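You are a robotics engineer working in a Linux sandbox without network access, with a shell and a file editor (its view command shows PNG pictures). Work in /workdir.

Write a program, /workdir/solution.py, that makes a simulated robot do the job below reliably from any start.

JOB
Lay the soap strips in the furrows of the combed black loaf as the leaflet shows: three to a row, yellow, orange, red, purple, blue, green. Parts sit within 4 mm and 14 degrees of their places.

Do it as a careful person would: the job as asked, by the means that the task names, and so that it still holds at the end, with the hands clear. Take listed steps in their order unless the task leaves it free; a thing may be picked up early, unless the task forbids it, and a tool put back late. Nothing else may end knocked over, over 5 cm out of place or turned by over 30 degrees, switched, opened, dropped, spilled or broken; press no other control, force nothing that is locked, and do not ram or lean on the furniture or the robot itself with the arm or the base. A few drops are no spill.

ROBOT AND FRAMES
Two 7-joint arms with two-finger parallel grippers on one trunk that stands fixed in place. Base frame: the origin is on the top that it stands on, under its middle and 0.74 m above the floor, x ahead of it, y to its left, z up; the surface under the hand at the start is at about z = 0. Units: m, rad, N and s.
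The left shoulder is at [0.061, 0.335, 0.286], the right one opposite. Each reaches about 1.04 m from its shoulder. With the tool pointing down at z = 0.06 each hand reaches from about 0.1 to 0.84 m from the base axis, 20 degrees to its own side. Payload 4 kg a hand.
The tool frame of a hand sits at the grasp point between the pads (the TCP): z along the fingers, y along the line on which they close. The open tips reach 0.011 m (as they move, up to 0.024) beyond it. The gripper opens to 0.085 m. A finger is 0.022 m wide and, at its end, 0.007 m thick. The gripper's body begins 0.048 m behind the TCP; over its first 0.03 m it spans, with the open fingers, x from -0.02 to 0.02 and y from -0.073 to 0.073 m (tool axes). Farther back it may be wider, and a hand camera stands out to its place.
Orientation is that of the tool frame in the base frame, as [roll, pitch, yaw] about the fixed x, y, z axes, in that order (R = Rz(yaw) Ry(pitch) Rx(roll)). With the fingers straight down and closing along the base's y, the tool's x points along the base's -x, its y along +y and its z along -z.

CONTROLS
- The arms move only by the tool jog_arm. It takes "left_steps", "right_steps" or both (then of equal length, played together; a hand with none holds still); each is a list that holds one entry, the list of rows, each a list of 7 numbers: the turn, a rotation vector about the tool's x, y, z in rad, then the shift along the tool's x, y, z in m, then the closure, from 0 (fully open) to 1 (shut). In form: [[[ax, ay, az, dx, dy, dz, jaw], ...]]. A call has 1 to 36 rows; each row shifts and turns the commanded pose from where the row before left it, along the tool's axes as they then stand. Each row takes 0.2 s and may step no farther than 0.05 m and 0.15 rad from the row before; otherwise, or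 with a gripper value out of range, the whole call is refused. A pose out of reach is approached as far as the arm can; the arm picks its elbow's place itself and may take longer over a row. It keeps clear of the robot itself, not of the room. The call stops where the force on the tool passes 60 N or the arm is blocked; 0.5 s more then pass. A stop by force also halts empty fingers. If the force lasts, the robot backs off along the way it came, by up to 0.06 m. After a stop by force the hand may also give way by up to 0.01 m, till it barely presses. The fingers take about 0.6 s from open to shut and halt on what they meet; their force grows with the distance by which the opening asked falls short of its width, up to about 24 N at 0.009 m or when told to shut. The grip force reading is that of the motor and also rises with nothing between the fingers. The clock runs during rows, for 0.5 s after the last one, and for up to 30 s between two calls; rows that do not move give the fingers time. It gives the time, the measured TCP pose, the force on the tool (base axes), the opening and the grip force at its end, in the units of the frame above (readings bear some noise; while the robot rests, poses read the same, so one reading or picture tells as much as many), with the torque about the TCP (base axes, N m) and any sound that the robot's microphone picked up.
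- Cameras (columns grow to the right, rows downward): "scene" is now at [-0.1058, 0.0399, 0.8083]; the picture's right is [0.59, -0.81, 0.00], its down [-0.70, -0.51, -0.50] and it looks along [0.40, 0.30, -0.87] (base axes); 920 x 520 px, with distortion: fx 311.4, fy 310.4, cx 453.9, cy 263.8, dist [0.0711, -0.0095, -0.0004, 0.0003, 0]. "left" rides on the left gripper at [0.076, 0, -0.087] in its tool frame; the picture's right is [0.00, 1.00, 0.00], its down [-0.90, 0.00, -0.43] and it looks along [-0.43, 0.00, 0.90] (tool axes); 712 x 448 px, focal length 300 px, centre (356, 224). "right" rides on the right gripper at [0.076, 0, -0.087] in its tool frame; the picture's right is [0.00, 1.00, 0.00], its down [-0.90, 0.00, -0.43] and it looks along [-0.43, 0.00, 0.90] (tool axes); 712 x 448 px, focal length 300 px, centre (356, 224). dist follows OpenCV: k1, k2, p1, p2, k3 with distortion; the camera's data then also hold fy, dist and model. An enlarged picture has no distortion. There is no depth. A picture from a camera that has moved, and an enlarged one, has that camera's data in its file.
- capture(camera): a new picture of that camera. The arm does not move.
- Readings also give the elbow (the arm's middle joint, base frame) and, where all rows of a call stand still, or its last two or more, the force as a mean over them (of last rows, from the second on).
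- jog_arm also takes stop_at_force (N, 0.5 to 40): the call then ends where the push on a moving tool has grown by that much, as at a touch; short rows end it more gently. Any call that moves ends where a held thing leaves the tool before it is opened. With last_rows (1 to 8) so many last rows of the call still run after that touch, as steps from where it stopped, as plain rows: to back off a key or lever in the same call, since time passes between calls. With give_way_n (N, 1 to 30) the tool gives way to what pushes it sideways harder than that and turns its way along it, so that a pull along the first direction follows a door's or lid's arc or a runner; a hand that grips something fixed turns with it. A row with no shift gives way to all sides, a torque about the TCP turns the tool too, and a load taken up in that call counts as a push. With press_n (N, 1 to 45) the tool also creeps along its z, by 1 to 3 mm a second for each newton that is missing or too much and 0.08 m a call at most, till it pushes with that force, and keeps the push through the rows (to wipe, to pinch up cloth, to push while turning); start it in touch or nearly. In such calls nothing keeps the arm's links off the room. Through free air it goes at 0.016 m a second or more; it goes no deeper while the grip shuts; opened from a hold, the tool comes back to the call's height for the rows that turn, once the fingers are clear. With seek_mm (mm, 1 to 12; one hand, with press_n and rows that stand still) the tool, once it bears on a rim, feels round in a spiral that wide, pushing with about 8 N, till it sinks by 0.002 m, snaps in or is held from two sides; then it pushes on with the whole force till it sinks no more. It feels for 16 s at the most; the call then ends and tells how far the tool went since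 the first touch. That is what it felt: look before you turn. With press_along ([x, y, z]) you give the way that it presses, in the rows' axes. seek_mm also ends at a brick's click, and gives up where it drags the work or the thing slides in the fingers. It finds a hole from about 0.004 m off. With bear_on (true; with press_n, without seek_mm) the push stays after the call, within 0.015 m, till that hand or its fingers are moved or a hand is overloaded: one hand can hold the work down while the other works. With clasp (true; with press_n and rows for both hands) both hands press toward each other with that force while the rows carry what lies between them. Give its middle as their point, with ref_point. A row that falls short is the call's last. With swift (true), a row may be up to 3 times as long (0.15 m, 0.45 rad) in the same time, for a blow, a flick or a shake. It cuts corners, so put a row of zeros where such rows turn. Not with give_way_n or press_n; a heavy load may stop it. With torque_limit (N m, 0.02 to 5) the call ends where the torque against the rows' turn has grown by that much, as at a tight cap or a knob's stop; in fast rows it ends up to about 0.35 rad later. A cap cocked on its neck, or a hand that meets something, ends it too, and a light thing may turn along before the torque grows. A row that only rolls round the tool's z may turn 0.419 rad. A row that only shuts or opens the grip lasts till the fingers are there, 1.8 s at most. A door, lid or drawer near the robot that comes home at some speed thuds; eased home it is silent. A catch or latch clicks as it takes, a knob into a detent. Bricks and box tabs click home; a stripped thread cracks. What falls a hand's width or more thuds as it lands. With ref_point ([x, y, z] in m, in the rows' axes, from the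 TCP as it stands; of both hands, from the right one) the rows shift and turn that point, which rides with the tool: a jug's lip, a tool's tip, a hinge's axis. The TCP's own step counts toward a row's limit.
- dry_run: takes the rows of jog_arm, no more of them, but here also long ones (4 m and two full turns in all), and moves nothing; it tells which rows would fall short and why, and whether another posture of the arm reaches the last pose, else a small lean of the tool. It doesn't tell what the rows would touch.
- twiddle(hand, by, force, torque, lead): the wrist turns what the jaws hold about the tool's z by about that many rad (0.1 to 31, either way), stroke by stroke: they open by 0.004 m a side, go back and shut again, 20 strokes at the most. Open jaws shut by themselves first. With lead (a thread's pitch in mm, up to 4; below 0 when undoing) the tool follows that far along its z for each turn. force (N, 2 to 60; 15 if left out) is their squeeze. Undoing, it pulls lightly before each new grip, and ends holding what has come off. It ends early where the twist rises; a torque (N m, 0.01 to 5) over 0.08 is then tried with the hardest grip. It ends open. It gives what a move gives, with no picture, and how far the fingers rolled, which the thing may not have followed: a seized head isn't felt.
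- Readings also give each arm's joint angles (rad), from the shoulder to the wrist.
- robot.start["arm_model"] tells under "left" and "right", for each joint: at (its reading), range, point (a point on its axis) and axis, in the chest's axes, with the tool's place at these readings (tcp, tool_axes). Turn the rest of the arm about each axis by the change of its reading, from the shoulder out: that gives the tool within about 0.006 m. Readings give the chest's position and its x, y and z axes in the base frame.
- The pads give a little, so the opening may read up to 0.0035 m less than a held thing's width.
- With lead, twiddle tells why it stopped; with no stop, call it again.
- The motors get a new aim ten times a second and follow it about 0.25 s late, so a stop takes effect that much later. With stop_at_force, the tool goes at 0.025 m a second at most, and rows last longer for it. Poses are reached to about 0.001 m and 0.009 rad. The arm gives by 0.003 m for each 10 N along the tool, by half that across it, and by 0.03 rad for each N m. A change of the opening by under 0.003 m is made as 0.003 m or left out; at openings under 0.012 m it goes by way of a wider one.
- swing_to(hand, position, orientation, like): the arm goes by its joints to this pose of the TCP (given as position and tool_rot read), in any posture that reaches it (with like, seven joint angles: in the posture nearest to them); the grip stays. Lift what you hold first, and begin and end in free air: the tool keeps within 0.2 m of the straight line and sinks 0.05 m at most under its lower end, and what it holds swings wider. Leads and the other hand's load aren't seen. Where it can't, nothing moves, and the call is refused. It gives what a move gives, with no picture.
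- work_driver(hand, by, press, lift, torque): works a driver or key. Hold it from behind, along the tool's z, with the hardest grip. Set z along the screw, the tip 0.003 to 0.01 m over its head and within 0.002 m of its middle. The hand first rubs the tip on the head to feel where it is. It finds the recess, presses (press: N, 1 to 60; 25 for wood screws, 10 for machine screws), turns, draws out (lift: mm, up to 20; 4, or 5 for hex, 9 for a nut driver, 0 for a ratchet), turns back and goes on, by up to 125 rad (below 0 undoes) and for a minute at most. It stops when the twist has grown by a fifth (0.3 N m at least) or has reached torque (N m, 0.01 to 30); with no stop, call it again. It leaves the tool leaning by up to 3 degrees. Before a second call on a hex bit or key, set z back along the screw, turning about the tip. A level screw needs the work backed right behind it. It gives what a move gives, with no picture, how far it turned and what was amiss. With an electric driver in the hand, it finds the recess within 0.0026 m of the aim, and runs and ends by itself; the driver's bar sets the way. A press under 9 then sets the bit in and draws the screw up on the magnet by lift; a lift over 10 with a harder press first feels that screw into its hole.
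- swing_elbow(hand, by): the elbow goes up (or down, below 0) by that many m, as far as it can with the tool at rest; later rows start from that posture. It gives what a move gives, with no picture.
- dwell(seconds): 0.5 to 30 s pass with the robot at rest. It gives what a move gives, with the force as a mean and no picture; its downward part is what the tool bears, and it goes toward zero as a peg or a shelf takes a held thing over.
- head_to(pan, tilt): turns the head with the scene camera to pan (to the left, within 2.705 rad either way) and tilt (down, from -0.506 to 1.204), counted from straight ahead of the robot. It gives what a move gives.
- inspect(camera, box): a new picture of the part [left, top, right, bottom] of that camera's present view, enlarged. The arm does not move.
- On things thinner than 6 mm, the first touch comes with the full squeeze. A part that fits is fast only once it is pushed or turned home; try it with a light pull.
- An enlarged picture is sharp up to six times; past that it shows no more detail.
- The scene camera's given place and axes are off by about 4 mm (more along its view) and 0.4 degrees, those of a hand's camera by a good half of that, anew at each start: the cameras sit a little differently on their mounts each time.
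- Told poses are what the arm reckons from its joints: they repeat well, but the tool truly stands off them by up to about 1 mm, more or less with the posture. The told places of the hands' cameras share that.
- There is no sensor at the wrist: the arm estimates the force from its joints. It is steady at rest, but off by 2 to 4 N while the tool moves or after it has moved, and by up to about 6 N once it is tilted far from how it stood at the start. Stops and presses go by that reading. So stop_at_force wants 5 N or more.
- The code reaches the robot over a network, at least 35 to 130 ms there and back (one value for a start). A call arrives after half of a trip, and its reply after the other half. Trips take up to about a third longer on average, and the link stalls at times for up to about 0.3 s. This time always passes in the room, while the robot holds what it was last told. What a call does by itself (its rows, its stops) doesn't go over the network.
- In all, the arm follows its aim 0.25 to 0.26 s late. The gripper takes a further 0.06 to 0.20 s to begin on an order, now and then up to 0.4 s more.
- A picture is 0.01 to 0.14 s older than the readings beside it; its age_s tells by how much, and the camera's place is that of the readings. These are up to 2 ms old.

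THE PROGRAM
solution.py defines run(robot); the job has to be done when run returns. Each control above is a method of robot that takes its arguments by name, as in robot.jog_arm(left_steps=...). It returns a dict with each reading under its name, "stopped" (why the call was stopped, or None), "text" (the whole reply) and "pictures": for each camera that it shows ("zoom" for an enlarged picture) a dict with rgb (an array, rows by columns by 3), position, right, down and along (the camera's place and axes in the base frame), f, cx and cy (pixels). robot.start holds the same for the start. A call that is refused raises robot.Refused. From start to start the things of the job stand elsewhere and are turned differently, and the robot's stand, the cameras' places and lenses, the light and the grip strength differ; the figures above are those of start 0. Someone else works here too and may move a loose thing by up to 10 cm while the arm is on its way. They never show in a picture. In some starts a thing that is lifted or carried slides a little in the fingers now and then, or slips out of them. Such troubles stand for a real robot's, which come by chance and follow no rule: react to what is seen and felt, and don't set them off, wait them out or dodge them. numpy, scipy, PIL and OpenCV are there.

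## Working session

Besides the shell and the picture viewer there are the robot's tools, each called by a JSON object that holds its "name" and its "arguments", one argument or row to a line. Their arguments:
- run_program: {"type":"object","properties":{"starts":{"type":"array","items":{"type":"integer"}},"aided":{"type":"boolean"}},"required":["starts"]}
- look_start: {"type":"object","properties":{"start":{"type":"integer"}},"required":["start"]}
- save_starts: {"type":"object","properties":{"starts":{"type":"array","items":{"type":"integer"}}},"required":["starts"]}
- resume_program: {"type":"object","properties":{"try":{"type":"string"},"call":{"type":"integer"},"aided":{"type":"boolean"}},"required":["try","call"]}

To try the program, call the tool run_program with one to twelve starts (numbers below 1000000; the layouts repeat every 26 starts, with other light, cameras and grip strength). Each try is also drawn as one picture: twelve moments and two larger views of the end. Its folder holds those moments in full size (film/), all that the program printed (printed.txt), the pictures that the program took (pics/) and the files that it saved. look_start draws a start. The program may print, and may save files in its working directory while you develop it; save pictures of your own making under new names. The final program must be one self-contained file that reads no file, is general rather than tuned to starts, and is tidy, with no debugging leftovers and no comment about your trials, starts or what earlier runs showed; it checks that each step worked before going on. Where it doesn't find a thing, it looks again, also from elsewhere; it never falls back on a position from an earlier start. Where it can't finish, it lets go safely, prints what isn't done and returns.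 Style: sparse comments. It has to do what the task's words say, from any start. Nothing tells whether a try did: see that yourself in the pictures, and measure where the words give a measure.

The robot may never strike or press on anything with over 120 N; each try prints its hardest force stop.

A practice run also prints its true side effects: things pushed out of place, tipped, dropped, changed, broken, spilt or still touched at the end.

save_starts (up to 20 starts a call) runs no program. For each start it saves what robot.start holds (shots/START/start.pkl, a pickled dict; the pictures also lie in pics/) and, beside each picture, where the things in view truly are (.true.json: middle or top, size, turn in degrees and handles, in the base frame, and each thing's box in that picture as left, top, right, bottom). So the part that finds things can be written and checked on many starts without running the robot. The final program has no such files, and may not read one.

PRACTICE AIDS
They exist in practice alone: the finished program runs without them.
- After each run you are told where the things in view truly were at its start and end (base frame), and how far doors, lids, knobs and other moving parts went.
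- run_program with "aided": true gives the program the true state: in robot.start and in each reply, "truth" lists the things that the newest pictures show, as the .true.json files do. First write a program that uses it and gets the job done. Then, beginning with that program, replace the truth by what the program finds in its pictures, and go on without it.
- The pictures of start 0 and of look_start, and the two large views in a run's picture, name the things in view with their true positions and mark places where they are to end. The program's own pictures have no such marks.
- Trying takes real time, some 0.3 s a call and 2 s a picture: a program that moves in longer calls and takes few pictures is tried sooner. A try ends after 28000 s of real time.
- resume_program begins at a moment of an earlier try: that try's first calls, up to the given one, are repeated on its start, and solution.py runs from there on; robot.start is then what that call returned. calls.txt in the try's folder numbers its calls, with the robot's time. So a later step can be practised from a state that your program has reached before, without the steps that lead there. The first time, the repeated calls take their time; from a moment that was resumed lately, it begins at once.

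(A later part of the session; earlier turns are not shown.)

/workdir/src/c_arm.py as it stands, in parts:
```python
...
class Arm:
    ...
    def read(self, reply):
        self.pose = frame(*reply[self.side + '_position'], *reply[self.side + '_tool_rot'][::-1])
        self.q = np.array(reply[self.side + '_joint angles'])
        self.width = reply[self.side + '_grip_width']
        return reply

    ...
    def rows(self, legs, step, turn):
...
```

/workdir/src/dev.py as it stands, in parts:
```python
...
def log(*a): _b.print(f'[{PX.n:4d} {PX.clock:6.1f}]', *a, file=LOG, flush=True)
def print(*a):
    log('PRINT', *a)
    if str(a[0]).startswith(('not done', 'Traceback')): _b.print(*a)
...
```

{"name": "run_program", "arguments": {
  "starts": [1,2,3,4,5,6,7,9,10,11,12,13],
  "aided": true
}}

```text
start 1: the program ran to its end; ended at 1001 s after 966 calls; force stops 0; side effects: rb green0 is still touched; picture: runs/031_start1/film.png
truly, at the start (base frame, m): yellow soap strip middle [0.247, 0.063, 0.007], turned 4.0 degrees; yellow soap strip middle [0.166, 0.355, 0.007], turned 175.0 degrees; yellow soap strip middle [0.31, 0.358, 0.007], turned 69.0 degrees; orange soap strip middle [0.134, -0.043, 0.007], turned -82.0 degrees; orange soap strip middle [0.245, -0.072, 0.007], turned -8.0 degrees; orange soap strip middle [0.38, -0.15, 0.007], turned -5.0 degrees; red soap strip middle [0.144, -0.173, 0.007], turned 29.0 degrees; red soap strip middle [0.157, 0.091, 0.007], turned -86.0 degrees; red soap strip middle [0.242, -0.016, 0.007], turned 2.0 degrees; purple soap strip middle [0.261, 0.28, 0.007], turned -85.0 degrees; purple soap strip middle [0.441, 0.318, 0.007], turned 158.0 degrees; purple soap strip middle [0.236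, 0.026, 0.007], turned 0.0 degrees; blue soap strip middle [0.261, 0.181, 0.007], turned -12.0 degrees; blue soap strip middle [0.254, -0.152, 0.007], turned -7.0 degrees; blue soap strip middle [0.462, -0.207, 0.007], turned 149.0 degrees; green soap strip middle [0.205, -0.241, 0.007], turned -18.0 degrees
truly, at the end (base frame, m): yellow soap strip middle [0.247, 0.063, 0.007], turned 4.0 degrees; yellow soap strip middle [0.166, 0.355, 0.007], turned 175.0 degrees; yellow soap strip middle [0.31, 0.358, 0.007], turned 69.0 degrees; orange soap strip middle [0.134, -0.043, 0.007], turned -82.0 degrees; orange soap strip middle [0.397, 0.049, 0.099], turned 90.0 degrees; orange soap strip middle [0.38, -0.15, 0.007], turned -5.0 degrees; red soap strip middle [0.144, -0.173, 0.007], turned 29.0 degrees; red soap strip middle [0.157, 0.091, 0.007], turned -86.0 degrees; red soap strip middle [0.242, -0.016, 0.007], turned 2.0 degrees; purple soap strip middle [0.261, 0.28, 0.007], turned -85.0 degrees; purple soap strip middle [0.441, 0.318, 0.007], turned 158.0 degrees; purple soap strip middle [0.236, 0.026, 0.007], turned 0.0 degrees; blue soap strip middle [0.261, 0.181, 0.007], turned -12.0 degrees; blue soap strip middle [0.24, -0.066, 0.006], turned 0.0 degrees; blue soap strip middle [0.462, -0.207, 0.007], turned 149.0 degrees; green soap strip middle [0.385, 0.08, 0.109], turned 90.0 degrees
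not done: CAP

start 2: the program ran to its end; ended at 1001 s after 944 calls; force stops 0; side effects: none; picture: runs/031_start2/film.png
truly, at the start (base frame, m): yellow soap strip middle [0.238, 0.054, 0.007], turned 8.0 degrees; yellow soap strip middle [0.192, 0.386, 0.007], turned -157.0 degrees; yellow soap strip middle [0.38, 0.31, 0.007], turned -12.0 degrees; orange soap strip middle [0.264, 0.249, 0.007], turned 161.0 degrees; orange soap strip middle [0.124, 0.069, 0.007], turned -119.0 degrees; orange soap strip middle [0.387, -0.151, 0.007], turned 6.0 degrees; red soap strip middle [0.302, -0.225, 0.007], turned 104.0 degrees; red soap strip middle [0.258, 0.182, 0.007], turned 5.0 degrees; red soap strip middle [0.441, -0.256, 0.007], turned -173.0 degrees; purple soap strip middle [0.076, 0.237, 0.007], turned -155.0 degrees; purple soap strip middle [0.504, 0.344, 0.007], turned 4.0 degrees; purple soap strip middle [0.123, -0.045, 0.007], turned 108.0 degrees; blue soap strip middle [0.216, -0.076, 0.007], turned 12.0 degrees; blue soap strip middle [0.116, -0.18, 0.007], turned -103.0 degrees; blue soap strip middle [0.449, -0.2, 0.007], turned 20.0 degrees; green soap strip middle [0.206, -0.214, 0.007], turned -159.0 degrees
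truly, at the end (base frame, m): yellow soap strip middle [0.238, 0.054, 0.007], turned 8.0 degrees; yellow soap strip middle [0.192, 0.386, 0.007], turned -157.0 degrees; yellow soap strip middle [0.38, 0.31, 0.007], turned -12.0 degrees; orange soap strip middle [0.264, 0.249, 0.007], turned 161.0 degrees; orange soap strip middle [0.124, 0.069, 0.007], turned -119.0 degrees; orange soap strip middle [0.387, -0.151, 0.007], turned 6.0 degrees; red soap strip middle [0.302, -0.225, 0.007], turned 104.0 degrees; red soap strip middle [0.258, 0.182, 0.007], turned 5.0 degrees; red soap strip middle [0.441, -0.256, 0.007], turned -173.0 degrees; purple soap strip middle [0.076, 0.237, 0.007], turned -155.0 degrees; purple soap strip middle [0.504, 0.344, 0.007], turned 4.0 degrees; purple soap strip middle [0.123, -0.045, 0.007], turned 108.0 degrees; blue soap strip middle [0.397, 0.051, 0.099], turned 90.0 degrees; blue soap strip middle [0.382, 0.081, 0.099], turned -90.0 degrees; blue soap strip middle [0.236, -0.157, 0.006], turned 60.0 degrees; green soap strip middle [0.235, -0.041, 0.006], turned -90.0 degrees
not done: CAP

start 3: the program ran to its end; ended at 1001 s after 944 calls; force stops 0; side effects: rb blue1 is still touched; picture: runs/031_start3/film.png
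truly, at the start (base frame, m): yellow soap strip middle [0.256, 0.248, 0.007], turned 1.0 degrees; yellow soap strip middle [0.396, 0.542, 0.007], turned -160.0 degrees; orange soap strip middle [0.256, 0.432, 0.007], turned -11.0 degrees; orange soap strip middle [0.136, 0.159, 0.007], turned 117.0 degrees; orange soap strip middle [0.338, 0.002, 0.007], turned -170.0 degrees; red soap strip middle [0.138, 0.039, 0.007], turned -162.0 degrees; red soap strip middle [0.26, 0.371, 0.007], turned -21.0 degrees; red soap strip middle [0.259, 0.116, 0.007], turned 18.0 degrees; purple soap strip middle [0.507, 0.398, 0.007], turned -90.0 degrees; purple soap strip middle [0.235, 0.193, 0.007], turned -15.0 degrees; blue soap strip middle [0.137, 0.303, 0.007], turned -104.0 degrees; blue soap strip middle [0.18, -0.054, 0.007], turned 113.0 degrees; blue soap strip middle [0.474, -0.011, 0.007], turned 91.0 degrees; green soap strip middle [0.326, 0.06, 0.007], turned 163.0 degrees; green soap strip middle [0.276, 0.51, 0.007], turned 18.0 degrees; green soap strip middle [0.247, 0.303, 0.007], turned 0.0 degrees
truly, at the end (base frame, m): yellow soap strip middle [0.256, 0.248, 0.007], turned 1.0 degrees; yellow soap strip middle [0.138, 0.561, 0.007], turned -91.0 degrees; yellow soap strip middle [0.396, 0.542, 0.007], turned -160.0 degrees; orange soap strip middle [0.256, 0.432, 0.007], turned -11.0 degrees; orange soap strip middle [0.136, 0.159, 0.007], turned 117.0 degrees; orange soap strip middle [0.397, 0.249, 0.099], turned -90.0 degrees; red soap strip middle [0.138, 0.039, 0.007], turned -162.0 degrees; red soap strip middle [0.26, 0.371, 0.007], turned -21.0 degrees; red soap strip middle [0.356, -0.014, 0.006], turned 30.0 degrees; purple soap strip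 middle [0.118, 0.428, 0.007], turned 87.0 degrees; purple soap strip middle [0.507, 0.398, 0.007], turned -90.0 degrees; purple soap strip middle [0.235, 0.193, 0.007], turned -15.0 degrees; blue soap strip middle [0.137, 0.303, 0.007], turned -104.0 degrees; blue soap strip middle [0.379, 0.282, 0.1], turned 90.0 degrees; blue soap strip middle [0.27, 0.012, 0.006], turned 0.0 degrees; green soap strip middle [0.326, 0.06, 0.007], turned 163.0 degrees
not done: CAP

start 4: the program ran to its end; ended at 1001 s after 1004 calls; force stops 0; side effects: rb blue1 is still touched; picture: runs/031_start4/film.png
truly, at the start (base frame, m): yellow soap strip middle [0.298, 0.005, 0.007], turned -113.0 degrees; yellow soap strip middle [0.202, 0.559, 0.007], turned -3.0 degrees; yellow soap strip middle [0.123, 0.6, 0.007], turned -170.0 degrees; orange soap strip middle [0.174, 0.437, 0.007], turned -14.0 degrees; orange soap strip middle [0.262, 0.145, 0.007], turned -4.0 degrees; orange soap strip middle [0.151, 0.268, 0.007], turned -84.0 degrees; red soap strip middle [0.374, -0.012, 0.007], turned 73.0 degrees; red soap strip middle [0.23, 0.352, 0.007], turned 8.0 degrees; red soap strip middle [0.231, 0.202, 0.007], turned 168.0 degrees; purple soap strip middle [0.326, 0.549, 0.007], turned -150.0 degrees; purple soap strip middle [0.257, 0.255, 0.007], turned -166.0 degrees; blue soap strip middle [0.235, 0.392, 0.007], turned 1.0 degrees; blue soap strip middle [0.216, 0.091, 0.007], turned -19.0 degrees; blue soap strip middle [0.466, 0.035, 0.007], turned 70.0 degrees; green soap strip middle [0.174, -0.005, 0.007], turned 74.0 degrees; green soap strip middle [0.249, 0.477, 0.007], turned 1.0 degrees
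truly, at the end (base frame, m): yellow soap strip middle [0.304, 0.009, 0.006], turned -120.0 degrees; yellow soap strip middle [0.123, 0.6, 0.007], turned -170.0 degrees; orange soap strip middle [0.174, 0.437, 0.007], turned -14.0 degrees; orange soap strip middle [0.262, 0.145, 0.007], turned -4.0 degrees; orange soap strip middle [0.151, 0.268, 0.007], turned -84.0 degrees; red soap strip middle [0.448, 0.015, 0.006], turned 29.0 degrees; red soap strip middle [0.23, 0.352, 0.007], turned 8.0 degrees; red soap strip middle [0.231, 0.202, 0.007], turned 168.0 degrees; purple soap strip middle [0.175, 0.516, 0.007], turned -169.0 degrees; purple soap strip middle [0.326, 0.549, 0.007], turned -150.0 degrees; purple soap strip middle [0.257, 0.255, 0.007], turned -166.0 degrees; blue soap strip middle [0.235, 0.392, 0.007], turned 1.0 degrees; blue soap strip middle [0.381, 0.282, 0.099], turned 90.0 degrees; blue soap strip middle [0.397, 0.249, 0.099], turned 90.0 degrees; green soap strip middle [0.208, 0.013, 0.007], turned 30.0 degrees; green soap strip middle [0.249, 0.477, 0.007], turned 1.0 degrees
not done: CAP

start 5: the program ran to its end; ended at 1000 s after 990 calls; force stops 0; side effects: rb purple1 is still touched; picture: runs/031_start5/film.png
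truly, at the start (base frame, m): yellow soap strip middle [0.375, 0.016, 0.007], turned -94.0 degrees; yellow soap strip middle [0.266, 0.484, 0.007], turned 174.0 degrees; yellow soap strip middle [0.497, 0.532, 0.007], turned -1.0 degrees; orange soap strip middle [0.265, 0.434, 0.007], turned 5.0 degrees; orange soap strip middle [0.255, 0.073, 0.007], turned -18.0 degrees; orange soap strip middle [0.236, -0.087, 0.007], turned 0.0 degrees; red soap strip middle [0.464, 0.044, 0.007], turned 30.0 degrees; red soap strip middle [0.265, 0.185, 0.007], turned -18.0 degrees; purple soap strip middle [0.22, 0.328, 0.007], turned 2.0 degrees; purple soap strip middle [0.369, 0.533, 0.007], turned -127.0 degrees; purple soap strip middle [0.094, 0.207, 0.007], turned 70.0 degrees; blue soap strip middle [0.255, 0.378, 0.007], turned 1.0 degrees; blue soap strip middle [0.251, -0.004, 0.007], turned -157.0 degrees; blue soap strip middle [0.044, 0.121, 0.007], turned 99.0 degrees; green soap strip middle [0.57, -0.032, 0.007], turned -176.0 degrees; green soap strip middle [0.225, 0.252, 0.007], turned 160.0 degrees
truly, at the end (base frame, m): yellow soap strip middle [0.329, 0.012, 0.007], turned 178.0 degrees; yellow soap strip middle [0.266, 0.484, 0.007], turned 174.0 degrees; yellow soap strip middle [0.497, 0.532, 0.007], turned -1.0 degrees; orange soap strip middle [0.265, 0.434, 0.007], turned 5.0 degrees; orange soap strip middle [0.447, -0.018, 0.006], turned 30.0 degrees; orange soap strip middle [0.212, 0.015, 0.006], turned -31.0 degrees; red soap strip middle [0.464, 0.044, 0.007], turned 30.0 degrees; red soap strip middle [0.154, 0.425, 0.007], turned 66.0 degrees; red soap strip middle [0.265, 0.186, 0.006], turned -18.0 degrees; purple soap strip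 middle [0.22, 0.328, 0.007], turned 2.0 degrees; purple soap strip middle [0.382, 0.282, 0.099], turned 90.0 degrees; purple soap strip middle [0.094, 0.207, 0.007], turned 70.0 degrees; blue soap strip middle [0.255, 0.378, 0.007], turned 1.0 degrees; blue soap strip middle [0.397, 0.25, 0.099], turned -90.0 degrees; blue soap strip middle [0.044, 0.121, 0.007], turned 99.0 degrees; green soap strip middle [0.571, -0.032, 0.007], turned -176.0 degrees
not done: CAP

start 6: the program ran to its end; ended at 427 s after 406 calls; force stops 0; side effects: none; picture: runs/031_start6/film.png
truly, at the start (base frame, m): yellow soap strip middle [0.253, 0.028, 0.007], turned -2.0 degrees; yellow soap strip middle [0.103, 0.207, 0.007], turned -84.0 degrees; yellow soap strip middle [0.369, 0.328, 0.007], turned 136.0 degrees; orange soap strip middle [0.264, 0.189, 0.007], turned -15.0 degrees; orange soap strip middle [0.268, -0.077, 0.007], turned 24.0 degrees; orange soap strip middle [0.375, -0.163, 0.007], turned 171.0 degrees; red soap strip middle [0.125, -0.082, 0.007], turned 24.0 degrees; red soap strip middle [0.254, 0.089, 0.007], turned 15.0 degrees; red soap strip middle [0.501, 0.005, 0.007], turned -86.0 degrees; purple soap strip middle [0.262, 0.336, 0.007], turned 46.0 degrees; purple soap strip middle [0.473, 0.359, 0.007], turned -151.0 degrees; purple soap strip middle [0.253, -0.013, 0.007], turned 9.0 degrees; blue soap strip middle [0.261, 0.234, 0.007], turned -4.0 degrees; blue soap strip middle [0.321, -0.246, 0.007], turned 22.0 degrees; blue soap strip middle [0.531, -0.238, 0.007], turned 121.0 degrees; green soap strip middle [0.179, -0.168, 0.007], turned 144.0 degrees
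truly, at the end (base frame, m): yellow soap strip middle [0.253, 0.028, 0.007], turned -2.0 degrees; yellow soap strip middle [0.103, 0.207, 0.007], turned -84.0 degrees; yellow soap strip middle [0.369, 0.328, 0.007], turned 136.0 degrees; orange soap strip middle [0.264, 0.189, 0.007], turned -15.0 degrees; orange soap strip middle [0.268, -0.077, 0.007], turned 24.0 degrees; orange soap strip middle [0.375, -0.163, 0.007], turned 171.0 degrees; red soap strip middle [0.397, 0.05, 0.099], turned 90.0 degrees; red soap strip middle [0.254, 0.089, 0.007], turned 15.0 degrees; red soap strip middle [0.501, 0.005, 0.007], turned -86.0 degrees; purple soap strip middle [0.262, 0.336, 0.007], turned 46.0 degrees; purple soap strip middle [0.473, 0.359, 0.007], turned -151.0 degrees; purple soap strip middle [0.253, -0.013, 0.007], turned 9.0 degrees; blue soap strip middle [0.261, 0.234, 0.007], turned -4.0 degrees; blue soap strip middle [0.321, -0.246, 0.007], turned 22.0 degrees; blue soap strip middle [0.531, -0.238, 0.007], turned 121.0 degrees; green soap strip middle [0.178, -0.098, 0.006], turned -90.0 degrees
not done: yellow strip 1 is not in its furrow
not done: yellow strip 2 is not in its furrow
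not done: yellow strip 3 is not in its furrow
not done: orange strip 1 is not in its furrow
not done: orange strip 2 is not in its furrow
not done: orange strip 3 is not in its furrow
not done: red strip 2 is not in its furrow
not done: red strip 3 is not in its furrow
not done: purple strip 1 is not in its furrow
not done: purple strip 3 is not in its furrow
not done: blue strip 1 is not in its furrow
not done: blue strip 2 is not in its furrow
not done: blue strip 3 is not in its furrow
not done: green strip 1 is not in its furrow
not done: green strip 2 is not in its furrow
not done: green strip 3 is not in its furrow

start 7: the program ran to its end; ended at 1002 s after 964 calls; force stops 0; side effects: none; picture: runs/031_start7/film.png
truly, at the start (base frame, m): yellow soap strip middle [0.26, 0.553, 0.007], turned -170.0 degrees; yellow soap strip middle [0.273, 0.769, 0.007], turned 3.0 degrees; yellow soap strip middle [0.407, 0.7, 0.007], turned -3.0 degrees; orange soap strip middle [0.249, 0.599, 0.007], turned 3.0 degrees; orange soap strip middle [0.254, 0.33, 0.007], turned 0.0 degrees; orange soap strip middle [0.382, 0.27, 0.007], turned 4.0 degrees; red soap strip middle [0.212, 0.128, 0.007], turned -57.0 degrees; red soap strip middle [0.079, 0.696, 0.007], turned -83.0 degrees; red soap strip middle [0.219, 0.366, 0.007], turned -1.0 degrees; purple soap strip middle [0.29, 0.718, 0.007], turned 4.0 degrees; purple soap strip middle [0.453, 0.755, 0.007], turned 0.0 degrees; purple soap strip middle [0.106, 0.499, 0.007], turned -54.0 degrees; blue soap strip middle [0.141, 0.594, 0.007], turned -137.0 degrees; blue soap strip middle [0.195, 0.236, 0.007], turned -111.0 degrees; blue soap strip middle [0.476, 0.209, 0.007],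 turned -143.0 degrees; green soap strip middle [0.315, 0.217, 0.007], turned 10.0 degrees
truly, at the end (base frame, m): yellow soap strip middle [0.26, 0.553, 0.007], turned -170.0 degrees; orange soap strip middle [0.249, 0.599, 0.007], turned 3.0 degrees; orange soap strip middle [0.254, 0.33, 0.007], turned 0.0 degrees; orange soap strip middle [0.382, 0.27, 0.007], turned 4.0 degrees; red soap strip middle [0.212, 0.128, 0.007], turned -57.0 degrees; red soap strip middle [0.079, 0.696, 0.007], turned -83.0 degrees; red soap strip middle [0.219, 0.366, 0.007], turned -1.0 degrees; purple soap strip middle [0.397, 0.45, 0.099], turned -90.0 degrees; purple soap strip middle [0.382, 0.483, 0.099], turned -90.0 degrees; purple soap strip middle [0.106, 0.499, 0.007], turned -54.0 degrees; blue soap strip middle [0.141, 0.594, 0.007], turned -137.0 degrees; blue soap strip middle [0.195, 0.236, 0.007], turned -111.0 degrees; blue soap strip middle [0.476, 0.209, 0.007], turned -143.0 degrees; green soap strip middle [0.315, 0.217, 0.007], turned 10.0 degrees; green soap strip middle [0.256, 0.652, 0.007], turned 11.0 degrees; green soap strip middle [0.203, 0.436, 0.007], turned 18.0 degrees
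not done: CAP

start 9: the program ran to its end; ended at 1000 s after 945 calls; force stops 0; side effects: none; picture: runs/031_start9/film.png
truly, at the start (base frame, m): yellow soap strip middle [0.256, 0.458, 0.007], turned -5.0 degrees; yellow soap strip middle [0.216, 0.682, 0.007], turned 1.0 degrees; yellow soap strip middle [0.45, 0.712, 0.007], turned 12.0 degrees; orange soap strip middle [0.09, 0.574, 0.007], turned -161.0 degrees; orange soap strip middle [0.516, 0.215, 0.007], turned -16.0 degrees; orange soap strip middle [0.494, 0.474, 0.007], turned 100.0 degrees; red soap strip middle [0.388, 0.247, 0.007], turned 166.0 degrees; red soap strip middle [0.125, 0.419, 0.007], turned 76.0 degrees; red soap strip middle [0.168, 0.372, 0.007], turned 89.0 degrees; purple soap strip middle [0.205, 0.633, 0.007], turned -163.0 degrees; purple soap strip middle [0.313, 0.731, 0.007], turned 7.0 degrees; purple soap strip middle [0.249, 0.416, 0.007], turned 1.0 degrees; blue soap strip middle [0.242, 0.576, 0.007], turned 12.0 degrees; blue soap strip middle [0.244, 0.352, 0.007], turned 138.0 degrees; blue soap strip middle [0.324, 0.171, 0.007], turned -124.0 degrees; green soap strip middle [0.179, 0.201, 0.007], turned -151.0 degrees
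truly, at the end (base frame, m): yellow soap strip middle [0.256, 0.458, 0.007], turned -5.0 degrees; yellow soap strip middle [0.216, 0.682, 0.007], turned 1.0 degrees; orange soap strip middle [0.09, 0.574, 0.007], turned -161.0 degrees; orange soap strip middle [0.516, 0.215, 0.007], turned -16.0 degrees; orange soap strip middle [0.494, 0.474, 0.007], turned 100.0 degrees; red soap strip middle [0.388, 0.247, 0.007], turned 166.0 degrees; red soap strip middle [0.125, 0.419, 0.007], turned 76.0 degrees; red soap strip middle [0.168, 0.372, 0.007], turned 89.0 degrees; purple soap strip middle [0.382, 0.482, 0.099], turned 89.0 degrees; purple soap strip middle [0.313, 0.731, 0.007], turned 7.0 degrees; purple soap strip middle [0.249, 0.416, 0.007], turned 1.0 degrees; blue soap strip middle [0.242, 0.576, 0.007], turned 12.0 degrees; blue soap strip middle [0.244, 0.352, 0.007], turned 138.0 degrees; blue soap strip middle [0.421, 0.181, 0.006], turned 180.0 degrees; green soap strip middle [0.179, 0.201, 0.007], turned -151.0 degrees; green soap strip middle [0.397, 0.449, 0.099], turned 90.0 degrees
not done: CAP

start 10: the program ran to its end; ended at 523 s after 509 calls; force stops 0; side effects: none; picture: runs/031_start10/film.png
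truly, at the start (base frame, m): yellow soap strip middle [0.261, 0.446, 0.007], turned 37.0 degrees; yellow soap strip middle [0.168, 0.628, 0.007], turned 97.0 degrees; yellow soap strip middle [0.506, 0.722, 0.007], turned -169.0 degrees; orange soap strip middle [0.118, 0.478, 0.007], turned -98.0 degrees; orange soap strip middle [0.206, 0.319, 0.007], turned 29.0 degrees; orange soap strip middle [0.179, 0.126, 0.007], turned 41.0 degrees; red soap strip middle [0.376, 0.163, 0.007], turned -10.0 degrees; red soap strip middle [0.37, 0.709, 0.007], turned -6.0 degrees; red soap strip middle [0.198, 0.251, 0.007], turned -18.0 degrees; purple soap strip middle [0.088, 0.726, 0.007], turned 132.0 degrees; purple soap strip middle [0.391, 0.754, 0.007], turned 10.0 degrees; purple soap strip middle [0.171, 0.388, 0.007], turned 2.0 degrees; blue soap strip middle [0.256, 0.565, 0.007], turned -1.0 degrees; blue soap strip middle [0.315, 0.257, 0.007], turned -177.0 degrees; blue soap strip middle [0.164, 0.19, 0.007], turned 2.0 degrees; green soap strip middle [0.527, 0.153, 0.007], turned 156.0 degrees
truly, at the end (base frame, m): yellow soap strip middle [0.261, 0.446, 0.007], turned 37.0 degrees; yellow soap strip middle [0.168, 0.628, 0.007], turned 97.0 degrees; yellow soap strip middle [0.506, 0.722, 0.007], turned -169.0 degrees; orange soap strip middle [0.118, 0.478, 0.007], turned -98.0 degrees; orange soap strip middle [0.206, 0.319, 0.007], turned 29.0 degrees; orange soap strip middle [0.179, 0.126, 0.007], turned 41.0 degrees; red soap strip middle [0.376, 0.163, 0.007], turned -10.0 degrees; red soap strip middle [0.37, 0.709, 0.007], turned -6.0 degrees; red soap strip middle [0.198, 0.251, 0.007], turned -18.0 degrees; purple soap strip middle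 [0.088, 0.726, 0.007], turned 132.0 degrees; purple soap strip middle [0.171, 0.388, 0.007], turned 2.0 degrees; blue soap strip middle [0.256, 0.565, 0.007], turned -1.0 degrees; blue soap strip middle [0.315, 0.257, 0.007], turned -177.0 degrees; blue soap strip middle [0.164, 0.19, 0.007], turned 2.0 degrees; green soap strip middle [0.378, 0.481, 0.108], turned -90.0 degrees; green soap strip middle [0.451, 0.45, 0.099], turned -91.0 degrees
not done: yellow strip 1 is not in its furrow
not done: yellow strip 2 is not in its furrow
not done: yellow strip 3 is not in its furrow
not done: orange strip 1 is not in its furrow
not done: orange strip 2 is not in its furrow
not done: orange strip 3 is not in its furrow
not done: red strip 2 is not in its furrow
not done: red strip 3 is not in its furrow
not done: purple strip 1 is not in its furrow
not done: purple strip 3 is not in its furrow
not done: blue strip 1 is not in its furrow
not done: blue strip 2 is not in its furrow
not done: blue strip 3 is not in its furrow
not done: green strip 1 is not in its furrow
not done: green strip 2 is not in its furrow
not done: green strip 3 is not in its furrow

start 11: the program ran to its end; ended at 1001 s after 1042 calls; force stops 0; side effects: none; picture: runs/031_start11/film.png
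truly, at the start (base frame, m): yellow soap strip middle [0.092, -0.016, 0.007], turned 79.0 degrees; yellow soap strip middle [0.214, 0.264, 0.007], turned 0.0 degrees; yellow soap strip middle [0.365, 0.306, 0.007], turned -11.0 degrees; orange soap strip middle [0.126, 0.213, 0.007], turned -111.0 degrees; orange soap strip middle [0.261, -0.143, 0.007], turned -1.0 degrees; orange soap strip middle [0.485, -0.099, 0.007], turned -83.0 degrees; red soap strip middle [0.148, -0.062, 0.007], turned -101.0 degrees; red soap strip middle [0.231, 0.156, 0.007], turned -4.0 degrees; red soap strip middle [0.387, -0.163, 0.007], turned -7.0 degrees; purple soap strip middle [0.168, 0.339, 0.007], turned -157.0 degrees; purple soap strip middle [0.3, 0.375, 0.007], turned 15.0 degrees; purple soap strip middle [0.262, 0.057, 0.007], turned -21.0 degrees; blue soap strip middle [0.239, 0.215, 0.007], turned 15.0 degrees; blue soap strip middle [0.264, -0.063, 0.007], turned 37.0 degrees; blue soap strip middle [0.594, -0.176, 0.007], turned 10.0 degrees; green soap strip middle [0.254, -0.224, 0.007], turned 24.0 degrees
truly, at the end (base frame, m): yellow soap strip middle [0.092, -0.016, 0.007], turned 79.0 degrees; yellow soap strip middle [0.214, 0.264, 0.007], turned 0.0 degrees; yellow soap strip middle [0.365, 0.306, 0.007], turned -11.0 degrees; orange soap strip middle [0.126, 0.213, 0.007], turned -111.0 degrees; orange soap strip middle [0.397, 0.051, 0.099], turned 90.0 degrees; orange soap strip middle [0.485, -0.099, 0.007], turned -83.0 degrees; red soap strip middle [0.381, 0.083, 0.099], turned -90.0 degrees; red soap strip middle [0.231, 0.156, 0.007], turned -4.0 degrees; red soap strip middle [0.387, -0.163, 0.007], turned -7.0 degrees; purple soap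 strip middle [0.168, 0.339, 0.007], turned -157.0 degrees; purple soap strip middle [0.3, 0.375, 0.007], turned 15.0 degrees; purple soap strip middle [0.262, 0.057, 0.007], turned -21.0 degrees; blue soap strip middle [0.239, 0.215, 0.007], turned 15.0 degrees; blue soap strip middle [0.264, -0.063, 0.007], turned 37.0 degrees; blue soap strip middle [0.594, -0.176, 0.007], turned 10.0 degrees; green soap strip middle [0.271, -0.162, 0.006], turned 60.0 degrees
not done: CAP

start 12: the program ran to its end; ended at 1001 s after 920 calls; force stops 0; side effects: rb orange2 is still touched; picture: runs/031_start12/film.png
truly, at the start (base frame, m): yellow soap strip middle [0.166, 0.307, 0.007], turned 101.0 degrees; yellow soap strip middle [0.1, 0.529, 0.007], turned -170.0 degrees; yellow soap strip middle [0.379, 0.517, 0.007], turned 3.0 degrees; orange soap strip middle [0.034, 0.114, 0.007], turned 76.0 degrees; orange soap strip middle [0.454, 0.045, 0.007], turned -13.0 degrees; red soap strip middle [0.107, 0.035, 0.007], turned 44.0 degrees; red soap strip middle [0.185, 0.187, 0.007], turned -9.0 degrees; purple soap strip middle [0.255, 0.578, 0.007], turned 6.0 degrees; purple soap strip middle [0.367, 0.565, 0.007], turned -168.0 degrees; purple soap strip middle [0.263, 0.249, 0.007], turned 33.0 degrees; blue soap strip middle [0.261, 0.425, 0.007], turned -3.0 degrees; blue soap strip middle [0.273, 0.116, 0.007], turned 97.0 degrees; blue soap strip middle [0.359, -0.028, 0.007], turned -35.0 degrees; green soap strip middle [0.213, 0.061, 0.007], turned 125.0 degrees; green soap strip middle [0.256, 0.493, 0.007], turned 6.0 degrees; green soap strip middle [0.255, 0.358, 0.007], turned 4.0 degrees
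truly, at the end (base frame, m): yellow soap strip middle [0.166, 0.307, 0.007], turned 101.0 degrees; yellow soap strip middle [0.1, 0.529, 0.007], turned -170.0 degrees; yellow soap strip middle [0.379, 0.517, 0.007], turned 3.0 degrees; orange soap strip middle [0.034, 0.114, 0.007], turned 76.0 degrees; orange soap strip middle [0.381, 0.281, 0.099], turned 90.0 degrees; red soap strip middle [0.107, 0.035, 0.007], turned 44.0 degrees; red soap strip middle [0.136, 0.414, 0.007], turned 179.0 degrees; red soap strip middle [0.185, 0.187, 0.007], turned -9.0 degrees; purple soap strip middle [0.397, 0.251, 0.099], turned 90.0 degrees; purple soap strip middle [0.263, 0.249, 0.007], turned 33.0 degrees; blue soap strip middle [0.261, 0.425, 0.007], turned -3.0 degrees; blue soap strip middle [0.273, 0.116, 0.007], turned 97.0 degrees; blue soap strip middle [0.267, -0.018, 0.006], turned 61.0 degrees; green soap strip middle [0.389, 0.011, 0.006], turned -30.0 degrees; green soap strip middle [0.256, 0.493, 0.007], turned 6.0 degrees; green soap strip middle [0.255, 0.358, 0.007], turned 4.0 degrees
not done: CAP

start 13: the program ran to its end; ended at 80 s after 56 calls; force stops 0; side effects: none; picture: runs/031_start13/film.png
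truly, at the start (base frame, m): yellow soap strip middle [0.241, 0.257, 0.007], turned 15.0 degrees; yellow soap strip middle [0.34, 0.591, 0.007], turned 3.0 degrees; yellow soap strip middle [0.348, 0.519, 0.007], turned -168.0 degrees; orange soap strip middle [0.256, 0.507, 0.007], turned -67.0 degrees; orange soap strip middle [0.353, -0.052, 0.007], turned 8.0 degrees; orange soap strip middle [0.484, 0.066, 0.007], turned -9.0 degrees; red soap strip middle [0.249, 0.194, 0.007], turned 2.0 degrees; red soap strip middle [0.196, 0.127, 0.007], turned -16.0 degrees; purple soap strip middle [0.459, 0.574, 0.007], turned 18.0 degrees; purple soap strip middle [0.087, 0.176, 0.007], turned 180.0 degrees; blue soap strip middle [0.251, 0.401, 0.007], turned 14.0 degrees; blue soap strip middle [0.12, -0.035, 0.007], turned -124.0 degrees; blue soap strip middle [0.491, 0.012, 0.007], turned -8.0 degrees; green soap strip middle [0.34, 0.043, 0.007], turned 157.0 degrees; green soap strip middle [0.157, 0.266, 0.007], turned 103.0 degrees; green soap strip middle [0.236, 0.355, 0.007], turned -7.0 degrees
truly, at the end (base frame, m): yellow soap strip middle [0.241, 0.257, 0.007], turned 15.0 degrees; yellow soap strip middle [0.34, 0.591, 0.007], turned 3.0 degrees; yellow soap strip middle [0.348, 0.519, 0.007], turned -168.0 degrees; orange soap strip middle [0.256, 0.507, 0.007], turned -67.0 degrees; orange soap strip middle [0.353, -0.052, 0.007], turned 8.0 degrees; orange soap strip middle [0.484, 0.066, 0.007], turned -9.0 degrees; red soap strip middle [0.249, 0.194, 0.007], turned 2.0 degrees; red soap strip middle [0.128, 0.457, 0.007], turned -15.0 degrees; red soap strip middle [0.196, 0.127, 0.007], turned -16.0 degrees; purple soap strip middle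 [0.144, 0.539, 0.007], turned -105.0 degrees; purple soap strip middle [0.387, 0.282, 0.1], turned -89.0 degrees; purple soap strip middle [0.087, 0.176, 0.007], turned 180.0 degrees; blue soap strip middle [0.251, 0.401, 0.007], turned 14.0 degrees; blue soap strip middle [0.12, -0.035, 0.007], turned -124.0 degrees; blue soap strip middle [0.401, 0.249, 0.099], turned 91.0 degrees; green soap strip middle [0.34, 0.043, 0.007], turned 157.0 degrees
not done: yellow strip 1 is not in its furrow
not done: yellow strip 2 is not in its furrow
not done: yellow strip 3 is not in its furrow
not done: orange strip 1 is not in its furrow
not done: orange strip 2 is not in its furrow
not done: orange strip 3 is not in its furrow
not done: red strip 2 is not in its furrow
not done: red strip 3 is not in its furrow
not done: purple strip 1 is not in its furrow
not done: purple strip 3 is not in its furrow
not done: blue strip 1 is not in its furrow
not done: blue strip 2 is not in its furrow
not done: blue strip 3 is not in its furrow
not done: green strip 1 is not in its furrow
not done: green strip 2 is not in its furrow
not done: green strip 3 is not in its furrow
```

```bash
cd /workdir && cat > t7.py <<'E'
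import glob,re,sys,numpy as np
D=[];S=[];P=[]
for d in sorted(glob.glob(f'runs/{sys.argv[1]}_start*')):
    L=open(d+'/log.txt').read().split('\n'); rows=[]
    for l in L:
        w=l[14:].split()
        if w[:1]==['DROP']:
            try: rows.append((w[1],float(w[2]),(float(w[4])-.389+.0074)*1000,float(w[5]),float(w[10]),float(w[11]),float(w[12]),float(w[7]),float(w[8])))
            except Exception as e: pass
        if w[:1]==['SCOOP']: S.append(d[-2:]+' '+' '.join(w[1:]))
        if w[:1] in(['PINCHED'],['MESS']): P.append(d[-2:]+' '+' '.join(w))
    if rows:
        b=np.median([r[2]-r[1] for r in rows]); b=np.mean([r[2]-r[1] for r in rows if abs(r[2]-r[1]-b)<1.2])
        print(d[-2:],len(rows),'bias',round(b,2),end='; ')
        D+=[(r[0],r[1]+b,*r[3:]) for r in rows]
print()
for mode in sorted({r[0] for r in D}):
    R=np.array([r[1:] for r in D if r[0]==mode]); R=R[R[:,1]<12]
    print(mode,len(R),'held tilt',np.median(R[:,1]),'h',np.median(R[:,6]),'dv',(R[:,4]-R[:,5])[R[:,2]<10].mean().round(2),(R[:,4]-R[:,5])[R[:,2]<10].std().round(2))
    print('  ',' '.join(f'{a:+.1f}:{(R[m,2]>12).sum()}/{m.sum()}' for a in np.arange(-3.5,4,.5) for m in [(R[:,0]>=a)&(R[:,0]<a+.5)]))
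    print('   tilts',sorted((round(r[0],1),int(r[2]),r[3]) for r in R.tolist() if r[2]>12 and -2.2<r[0]<2.8))
print(len(S)); open('a.txt','w').write('\n'.join(S+P))
E
python t7.py 031
```

```text
t1 87 bias 0.4; 10 50 bias -0.03; 11 97 bias -0.2; 12 74 bias 0.36; t2 81 bias 0.44; t3 75 bias 0.21; t4 78 bias -0.08; t5 82 bias 0.19; t6 26 bias -0.21; t7 87 bias 0.12; t9 79 bias 0.35; 
flat 307 held tilt 0.0 h 17.4 dv 0.48 0.55
   -3.5:1/2 -3.0:1/11 -2.5:0/30 -2.0:0/27 -1.5:0/23 -1.0:0/20 -0.5:0/16 +0.0:0/14 +0.5:0/20 +1.0:0/27 +1.5:0/25 +2.0:1/32 +2.5:4/19 +3.0:6/29 +3.5:4/12
   tilts [(2.2, 54, -2.0), (2.7, 51, -3.0), (2.7, 53, -2.0), (2.8, 50, -3.0)]
near 166 held tilt 6.0 h 14.4 dv 0.9 0.59
   -3.5:0/0 -3.0:1/6 -2.5:0/11 -2.0:0/9 -1.5:0/13 -1.0:0/12 -0.5:0/21 +0.0:0/14 +0.5:0/13 +1.0:0/14 +1.5:0/11 +2.0:0/16 +2.5:0/8 +3.0:0/11 +3.5:0/7
   tilts []
touch 335 held tilt 7.0 h 14.4 dv 0.96 0.52
   -3.5:0/2 -3.0:1/16 -2.5:0/32 -2.0:0/28 -1.5:0/26 -1.0:0/24 -0.5:0/18 +0.0:0/37 +0.5:0/21 +1.0:0/28 +1.5:0/24 +2.0:0/28 +2.5:0/21 +3.0:0/25 +3.5:0/5
   tilts []
89
```

```bash
cd /workdir && grep -v "PINCHED\|MESS" a.txt | awk '{printf "%s k%s p%s h%s s%s r%s | %s(%s) -> %s(%s,%s) nb %s %s m %s\n",$1,$2,$4,$6*1000,$8*1000,$10*1000,$12,$13,$15,$16,$17,$19,$20,$22}' | column -c 200; grep "PINCHED\|MESS" a.txt | cut -c1-90 | column -c 200
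```

```text
bash: column: command not found
bash: column: command not found
```

```bash
cd /workdir && grep -v "PINCHED\|MESS" a.txt | awk '{printf "%s k%s p%s h%s s%s r%s %s(%.0f)>%s(%.0f) nb%s,%.0f m%s\n",$1,$2,$4,$6*1000,$8*1000,$10*1000,$12,$13,$15,$16,$19,$20,$22}' | paste -d'|' - - -; grep "PINCHED\|MESS" a.txt | cut -c1-90 | paste -d'|' - - -
```

```text
t1 k0 p8 h7 s-7.5 r9 54(-4)>54(-3) nb0,14 m-0.3|t1 k1 p20 h5 s-7.5 r5 54(-3)>54(-3) nb0,14 m-0.5|t1 k2 p20 h5 s-7.5 r5 54(-3)>54(-2) nb0,14 m-0.5
t1 k3 p20 h5 s-4.5 r5 54(-2)>51(-4) nb0,14 m-0.1|11 k0 p8 h7 s-6 r5 54(-0)>54(-0) nb0,16 m-0.5|11 k1 p20 h5 s-7.5 r9 54(-0)>54(-0) nb0,16 m-0.2
11 k2 p8 h7 s-6 r9 54(-0)>54(-0) nb0,16 m-0.2|11 k3 p8 h7 s-7.5 r5 54(-0)>54(-0) nb0,16 m-0.6|12 k0 p8 h7 s-4.5 r5 54(-2)>54(-2) nb0,15 m0.0
12 k1 p20 h7 s-7.5 r5 54(-2)>54(-2) nb0,15 m0.2|12 k2 p8 h7 s-4.5 r5 54(-2)>54(0) nb0,15 m0.1|12 k3 p8 h7 s-6 r9 54(0)>54(0) nb0,15 m0.2
12 k0 p8 h7 s-6 r5 53(-2)>54(-2) nb0,15 m0.1|12 k1 p8 h7 s-6 r5 54(-2)>54(-1) nb0,15 m0.2|12 k2 p20 h7 s-4.5 r9 54(-1)>54(-1) nb0,15 m0.2
12 k3 p20 h7 s-6 r5 54(-1)>54(-1) nb0,15 m0.5|12 k0 p20 h7 s-6 r9 76(-1)>76(-1) nb0,15 m0.4|12 k1 p8 h7 s-6 r5 76(-1)>77(-1) nb0,15 m0.1
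12 k2 p8 h7 s-4.5 r5 77(-1)>76(-1) nb0,15 m0.1|12 k3 p8 h7 s-6 r9 76(-1)>76(-1) nb0,15 m0.3|t2 k0 p8 h7 s-4.5 r9 54(-2)>54(-2) nb0,15 m-0.2
t2 k1 p20 h7 s-4.5 r5 54(-2)>54(0) nb0,15 m0.1|t2 k2 p20 h7 s-6 r9 54(0)>54(0) nb0,15 m-0.2|t2 k3 p8 h7 s-4.5 r5 54(0)>54(0) nb0,15 m-0.3
t2 k0 p20 h5 s-7.5 r5 54(-2)>54(-1) nb0,15 m-0.1|t2 k1 p8 h7 s-7.5 r9 54(-1)>54(-1) nb0,15 m-0.2|t2 k2 p8 h7 s-4.5 r9 54(-1)>54(-1) nb0,15 m0.0
t2 k3 p20 h7 s-6 r5 54(-1)>54(-1) nb0,15 m-0.3|t3 k0 p20 h5 s-7.5 r5 51(-3)>52(-3) nb0,15 m0.4|t3 k1 p8 h7 s-4.5 r9 52(-3)>54(-2) nb0,15 m0.3
t3 k2 p20 h5 s-7.5 r5 54(-2)>54(-1) nb0,15 m0.4|t3 k3 p20 h7 s-6 r9 54(-1)>54(-1) nb0,15 m0.5|t3 k0 p8 h7 s-6 r9 54(-1)>54(-1) nb0,15 m0.4
t3 k1 p8 h7 s-4.5 r9 54(-1)>54(-1) nb0,15 m0.4|t3 k2 p20 h5 s-7.5 r5 54(-1)>54(-1) nb0,15 m0.4|t3 k3 p8 h7 s-4.5 r5 54(-1)>54(0) nb0,15 m0.6
t3 k0 p20 h7 s-6 r9 54(-2)>54(-2) nb0,15 m0.5|t3 k1 p20 h5 s-6 r9 54(-2)>54(-2) nb0,15 m0.5|t3 k2 p8 h7 s-4.5 r9 54(-2)>54(-2) nb0,15 m0.2
t3 k3 p8 h7 s-7.5 r5 54(-2)>54(-2) nb0,15 m0.4|t3 k0 p20 h7 s-4.5 r9 51(-3)>54(-2) nb0,15 m0.4|t3 k1 p8 h7 s-7.5 r5 54(-2)>54(-2) nb0,15 m0.6
t3 k2 p8 h7 s-7.5 r9 54(-2)>54(-2) nb0,15 m0.6|t3 k3 p8 h7 s-7.5 r9 54(-2)>54(-2) nb0,15 m0.5|t4 k0 p20 h5 s-6 r5 51(-2)>54(-2) nb0,16 m0.3
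t4 k1 p20 h7 s-7.5 r9 54(-2)>54(-2) nb0,16 m0.1|t4 k2 p20 h7 s-6 r5 54(-2)>54(-0) nb0,16 m0.1|t4 k3 p8 h7 s-7.5 r9 54(-0)>54(-0) nb0,16 m0.3
t4 k0 p8 h7 s-4.5 r9 58(-2)>54(-2) nb0,16 m0.2|t4 k1 p8 h7 s-7.5 r5 54(-2)>54(-2) nb0,16 m0.2|t4 k2 p8 h7 s-4.5 r9 54(-2)>54(-2) nb0,16 m0.4
t4 k3 p8 h7 s-6 r9 54(-2)>54(-2) nb0,16 m0.3|t4 k0 p8 h7 s-6 r9 54(0)>54(0) nb0,16 m0.2|t4 k1 p20 h7 s-6 r5 54(0)>54(0) nb0,16 m0.4
t4 k2 p20 h7 s-4.5 r9 54(0)>54(0) nb0,16 m0.4|t4 k3 p8 h7 s-6 r5 54(0)>54(0) nb0,16 m0.3|t5 k0 p20 h7 s-4.5 r5 54(-2)>54(0) nb0,15 m-0.0
t5 k1 p20 h5 s-6 r9 54(0)>54(0) nb0,15 m-0.3|t5 k2 p8 h7 s-4.5 r9 54(0)>54(0) nb0,15 m0.1|t5 k3 p20 h7 s-4.5 r5 54(0)>54(0) nb0,15 m0.1
t5 k0 p8 h7 s-7.5 r9 54(-2)>54(-2) nb0,15 m-0.0|t5 k1 p8 h7 s-6 r5 54(-2)>54(-2) nb0,15 m0.2|t5 k2 p20 h7 s-6 r9 54(-2)>54(-2) nb0,15 m0.0
t5 k3 p20 h5 s-6 r9 54(-2)>54(-2) nb0,15 m-0.1|t6 k0 p20 h5 s-4.5 r9 49(-2)>27(1) nb0,16 m0.3|t6 k0 p8 h7 s-4.5 r9 54(-1)>54(-1) nb0,16 m0.4
t6 k1 p8 h7 s-7.5 r5 54(-1)>54(-1) nb0,16 m0.2|t6 k2 p20 h7 s-4.5 r5 54(-1)>54(-0) nb0,16 m0.2|t6 k3 p20 h5 s-7.5 r9 54(-0)>54(-0) nb0,16 m0.1
t6 k0 p8 h7 s-7.5 r9 80(-0)>80(-0) nb0,16 m0.2|t6 k1 p20 h5 s-6 r5 80(-0)>80(-0) nb0,16 m0.3|t6 k2 p20 h7 s-7.5 r9 80(-0)>80(-0) nb0,16 m0.3
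t6 k3 p20 h7 s-7.5 r9 80(-0)>80(-0) nb0,16 m0.1|t7 k0 p20 h5 s-6 r5 50(-3)>54(-3) nb0,15 m-0.1|t7 k1 p8 h7 s-4.5 r5 54(-3)>63(-2) nb0,15 m0.3
t7 k2 p20 h5 s-4.5 r5 63(-2)>102(0) nb0,15 m0.0|t7 k3 p20 h7 s-7.5 r9 102(0)>102(0) nb0,15 m0.2|t9 k0 p8 h7 s-6 r5 54(-2)>54(-1) nb0,15 m-0.2
t9 k1 p8 h7 s-7.5 r9 54(-1)>54(-1) nb0,15 m0.0|t9 k2 p8 h7 s-6 r5 54(-1)>54(-0) nb0,15 m-0.1|t9 k3 p8 h7 s-6 r9 54(-0)>54(-0) nb0,15 m-0.1
t9 k0 p20 h5 s-4.5 r5 61(-2)>54(-2) nb0,15 m-0.2|t9 k1 p20 h7 s-6 r5 54(-2)>54(-0) nb0,15 m-0.3|t9 k2 p20 h7 s-6 r5 54(-0)>54(-0) nb0,15 m-0.3
t9 k3 p20 h7 s-7.5 r5 54(-0)>54(-0) nb0,15 m-0.0|t9 k0 p8 h7 s-7.5 r5 80(-1)>80(-1) nb0,15 m-0.3|t9 k1 p20 h7 s-6 r9 80(-1)>80(-1) nb0,15 m-0.1
t9 k2 p20 h5 s-7.5 r5 80(-1)>80(-1) nb0,15 m-0.1|t9 k3 p8 h7 s-7.5 r5 80(-1)>80(-1) nb0,15 m-0.2|
t1 PINCHED 51 -3.8 -> 61 0.0129|10 MESS [(array([-3.5, -0.2, 16.4]), 0), (array([ 69.5, -31.2, 7.4]), 180)]|11 PINCHED 43 1.8 -> 26 0.0128
11 PINCHED 43 1.8 -> 26 0.0132|11 PINCHED 54 -0.2 -> 54 0.0156|11 PINCHED 58 0.8 -> 63 0.0152
12 PINCHED 54 0.0 -> 54 0.016|12 PINCHED 76 -1.0 -> 78 0.0152|13 MESS [(array([4.3, 0.9, 8.4]), 48), (array([ 18.1, -32.1, 7.4]), 1)]
t2 PINCHED 54 0.4 -> 54 0.0161|t2 PINCHED 54 -0.6 -> 54 0.0161|t3 PINCHED 54 -1.0 -> 54 0.016
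t3 PINCHED 54 0.0 -> 72 0.0157|t3 PINCHED 54 -2.0 -> 53 0.016|t4 PINCHED 54 -0.5 -> 54 0.016
t4 PINCHED 54 -1.5 -> 54 0.016|t4 PINCHED 54 0.5 -> 53 0.016|t4 PINCHED 40 1.5 -> 25 0.0137
t5 PINCHED 32 1.3 -> 22 0.0135|t5 PINCHED 54 0.3 -> 53 0.0159|t5 PINCHED 54 -1.7 -> 54 0.0157
t6 PINCHED 27 0.8 -> 19 0.0135|t6 PINCHED 54 -0.2 -> 68 0.0155|t6 PINCHED 80 -0.2 -> 81 0.0152
t6 MESS [(array([ 15.8, -31.1, 7.4]), 0)]|t7 PINCHED 102 0.0 -> 102 0.0152|t9 PINCHED 54 -0.0 -> 53 0.016
t9 PINCHED 54 -0.0 -> 53 0.016|t9 PINCHED 80 -1.0 -> 81 0.0152|
```

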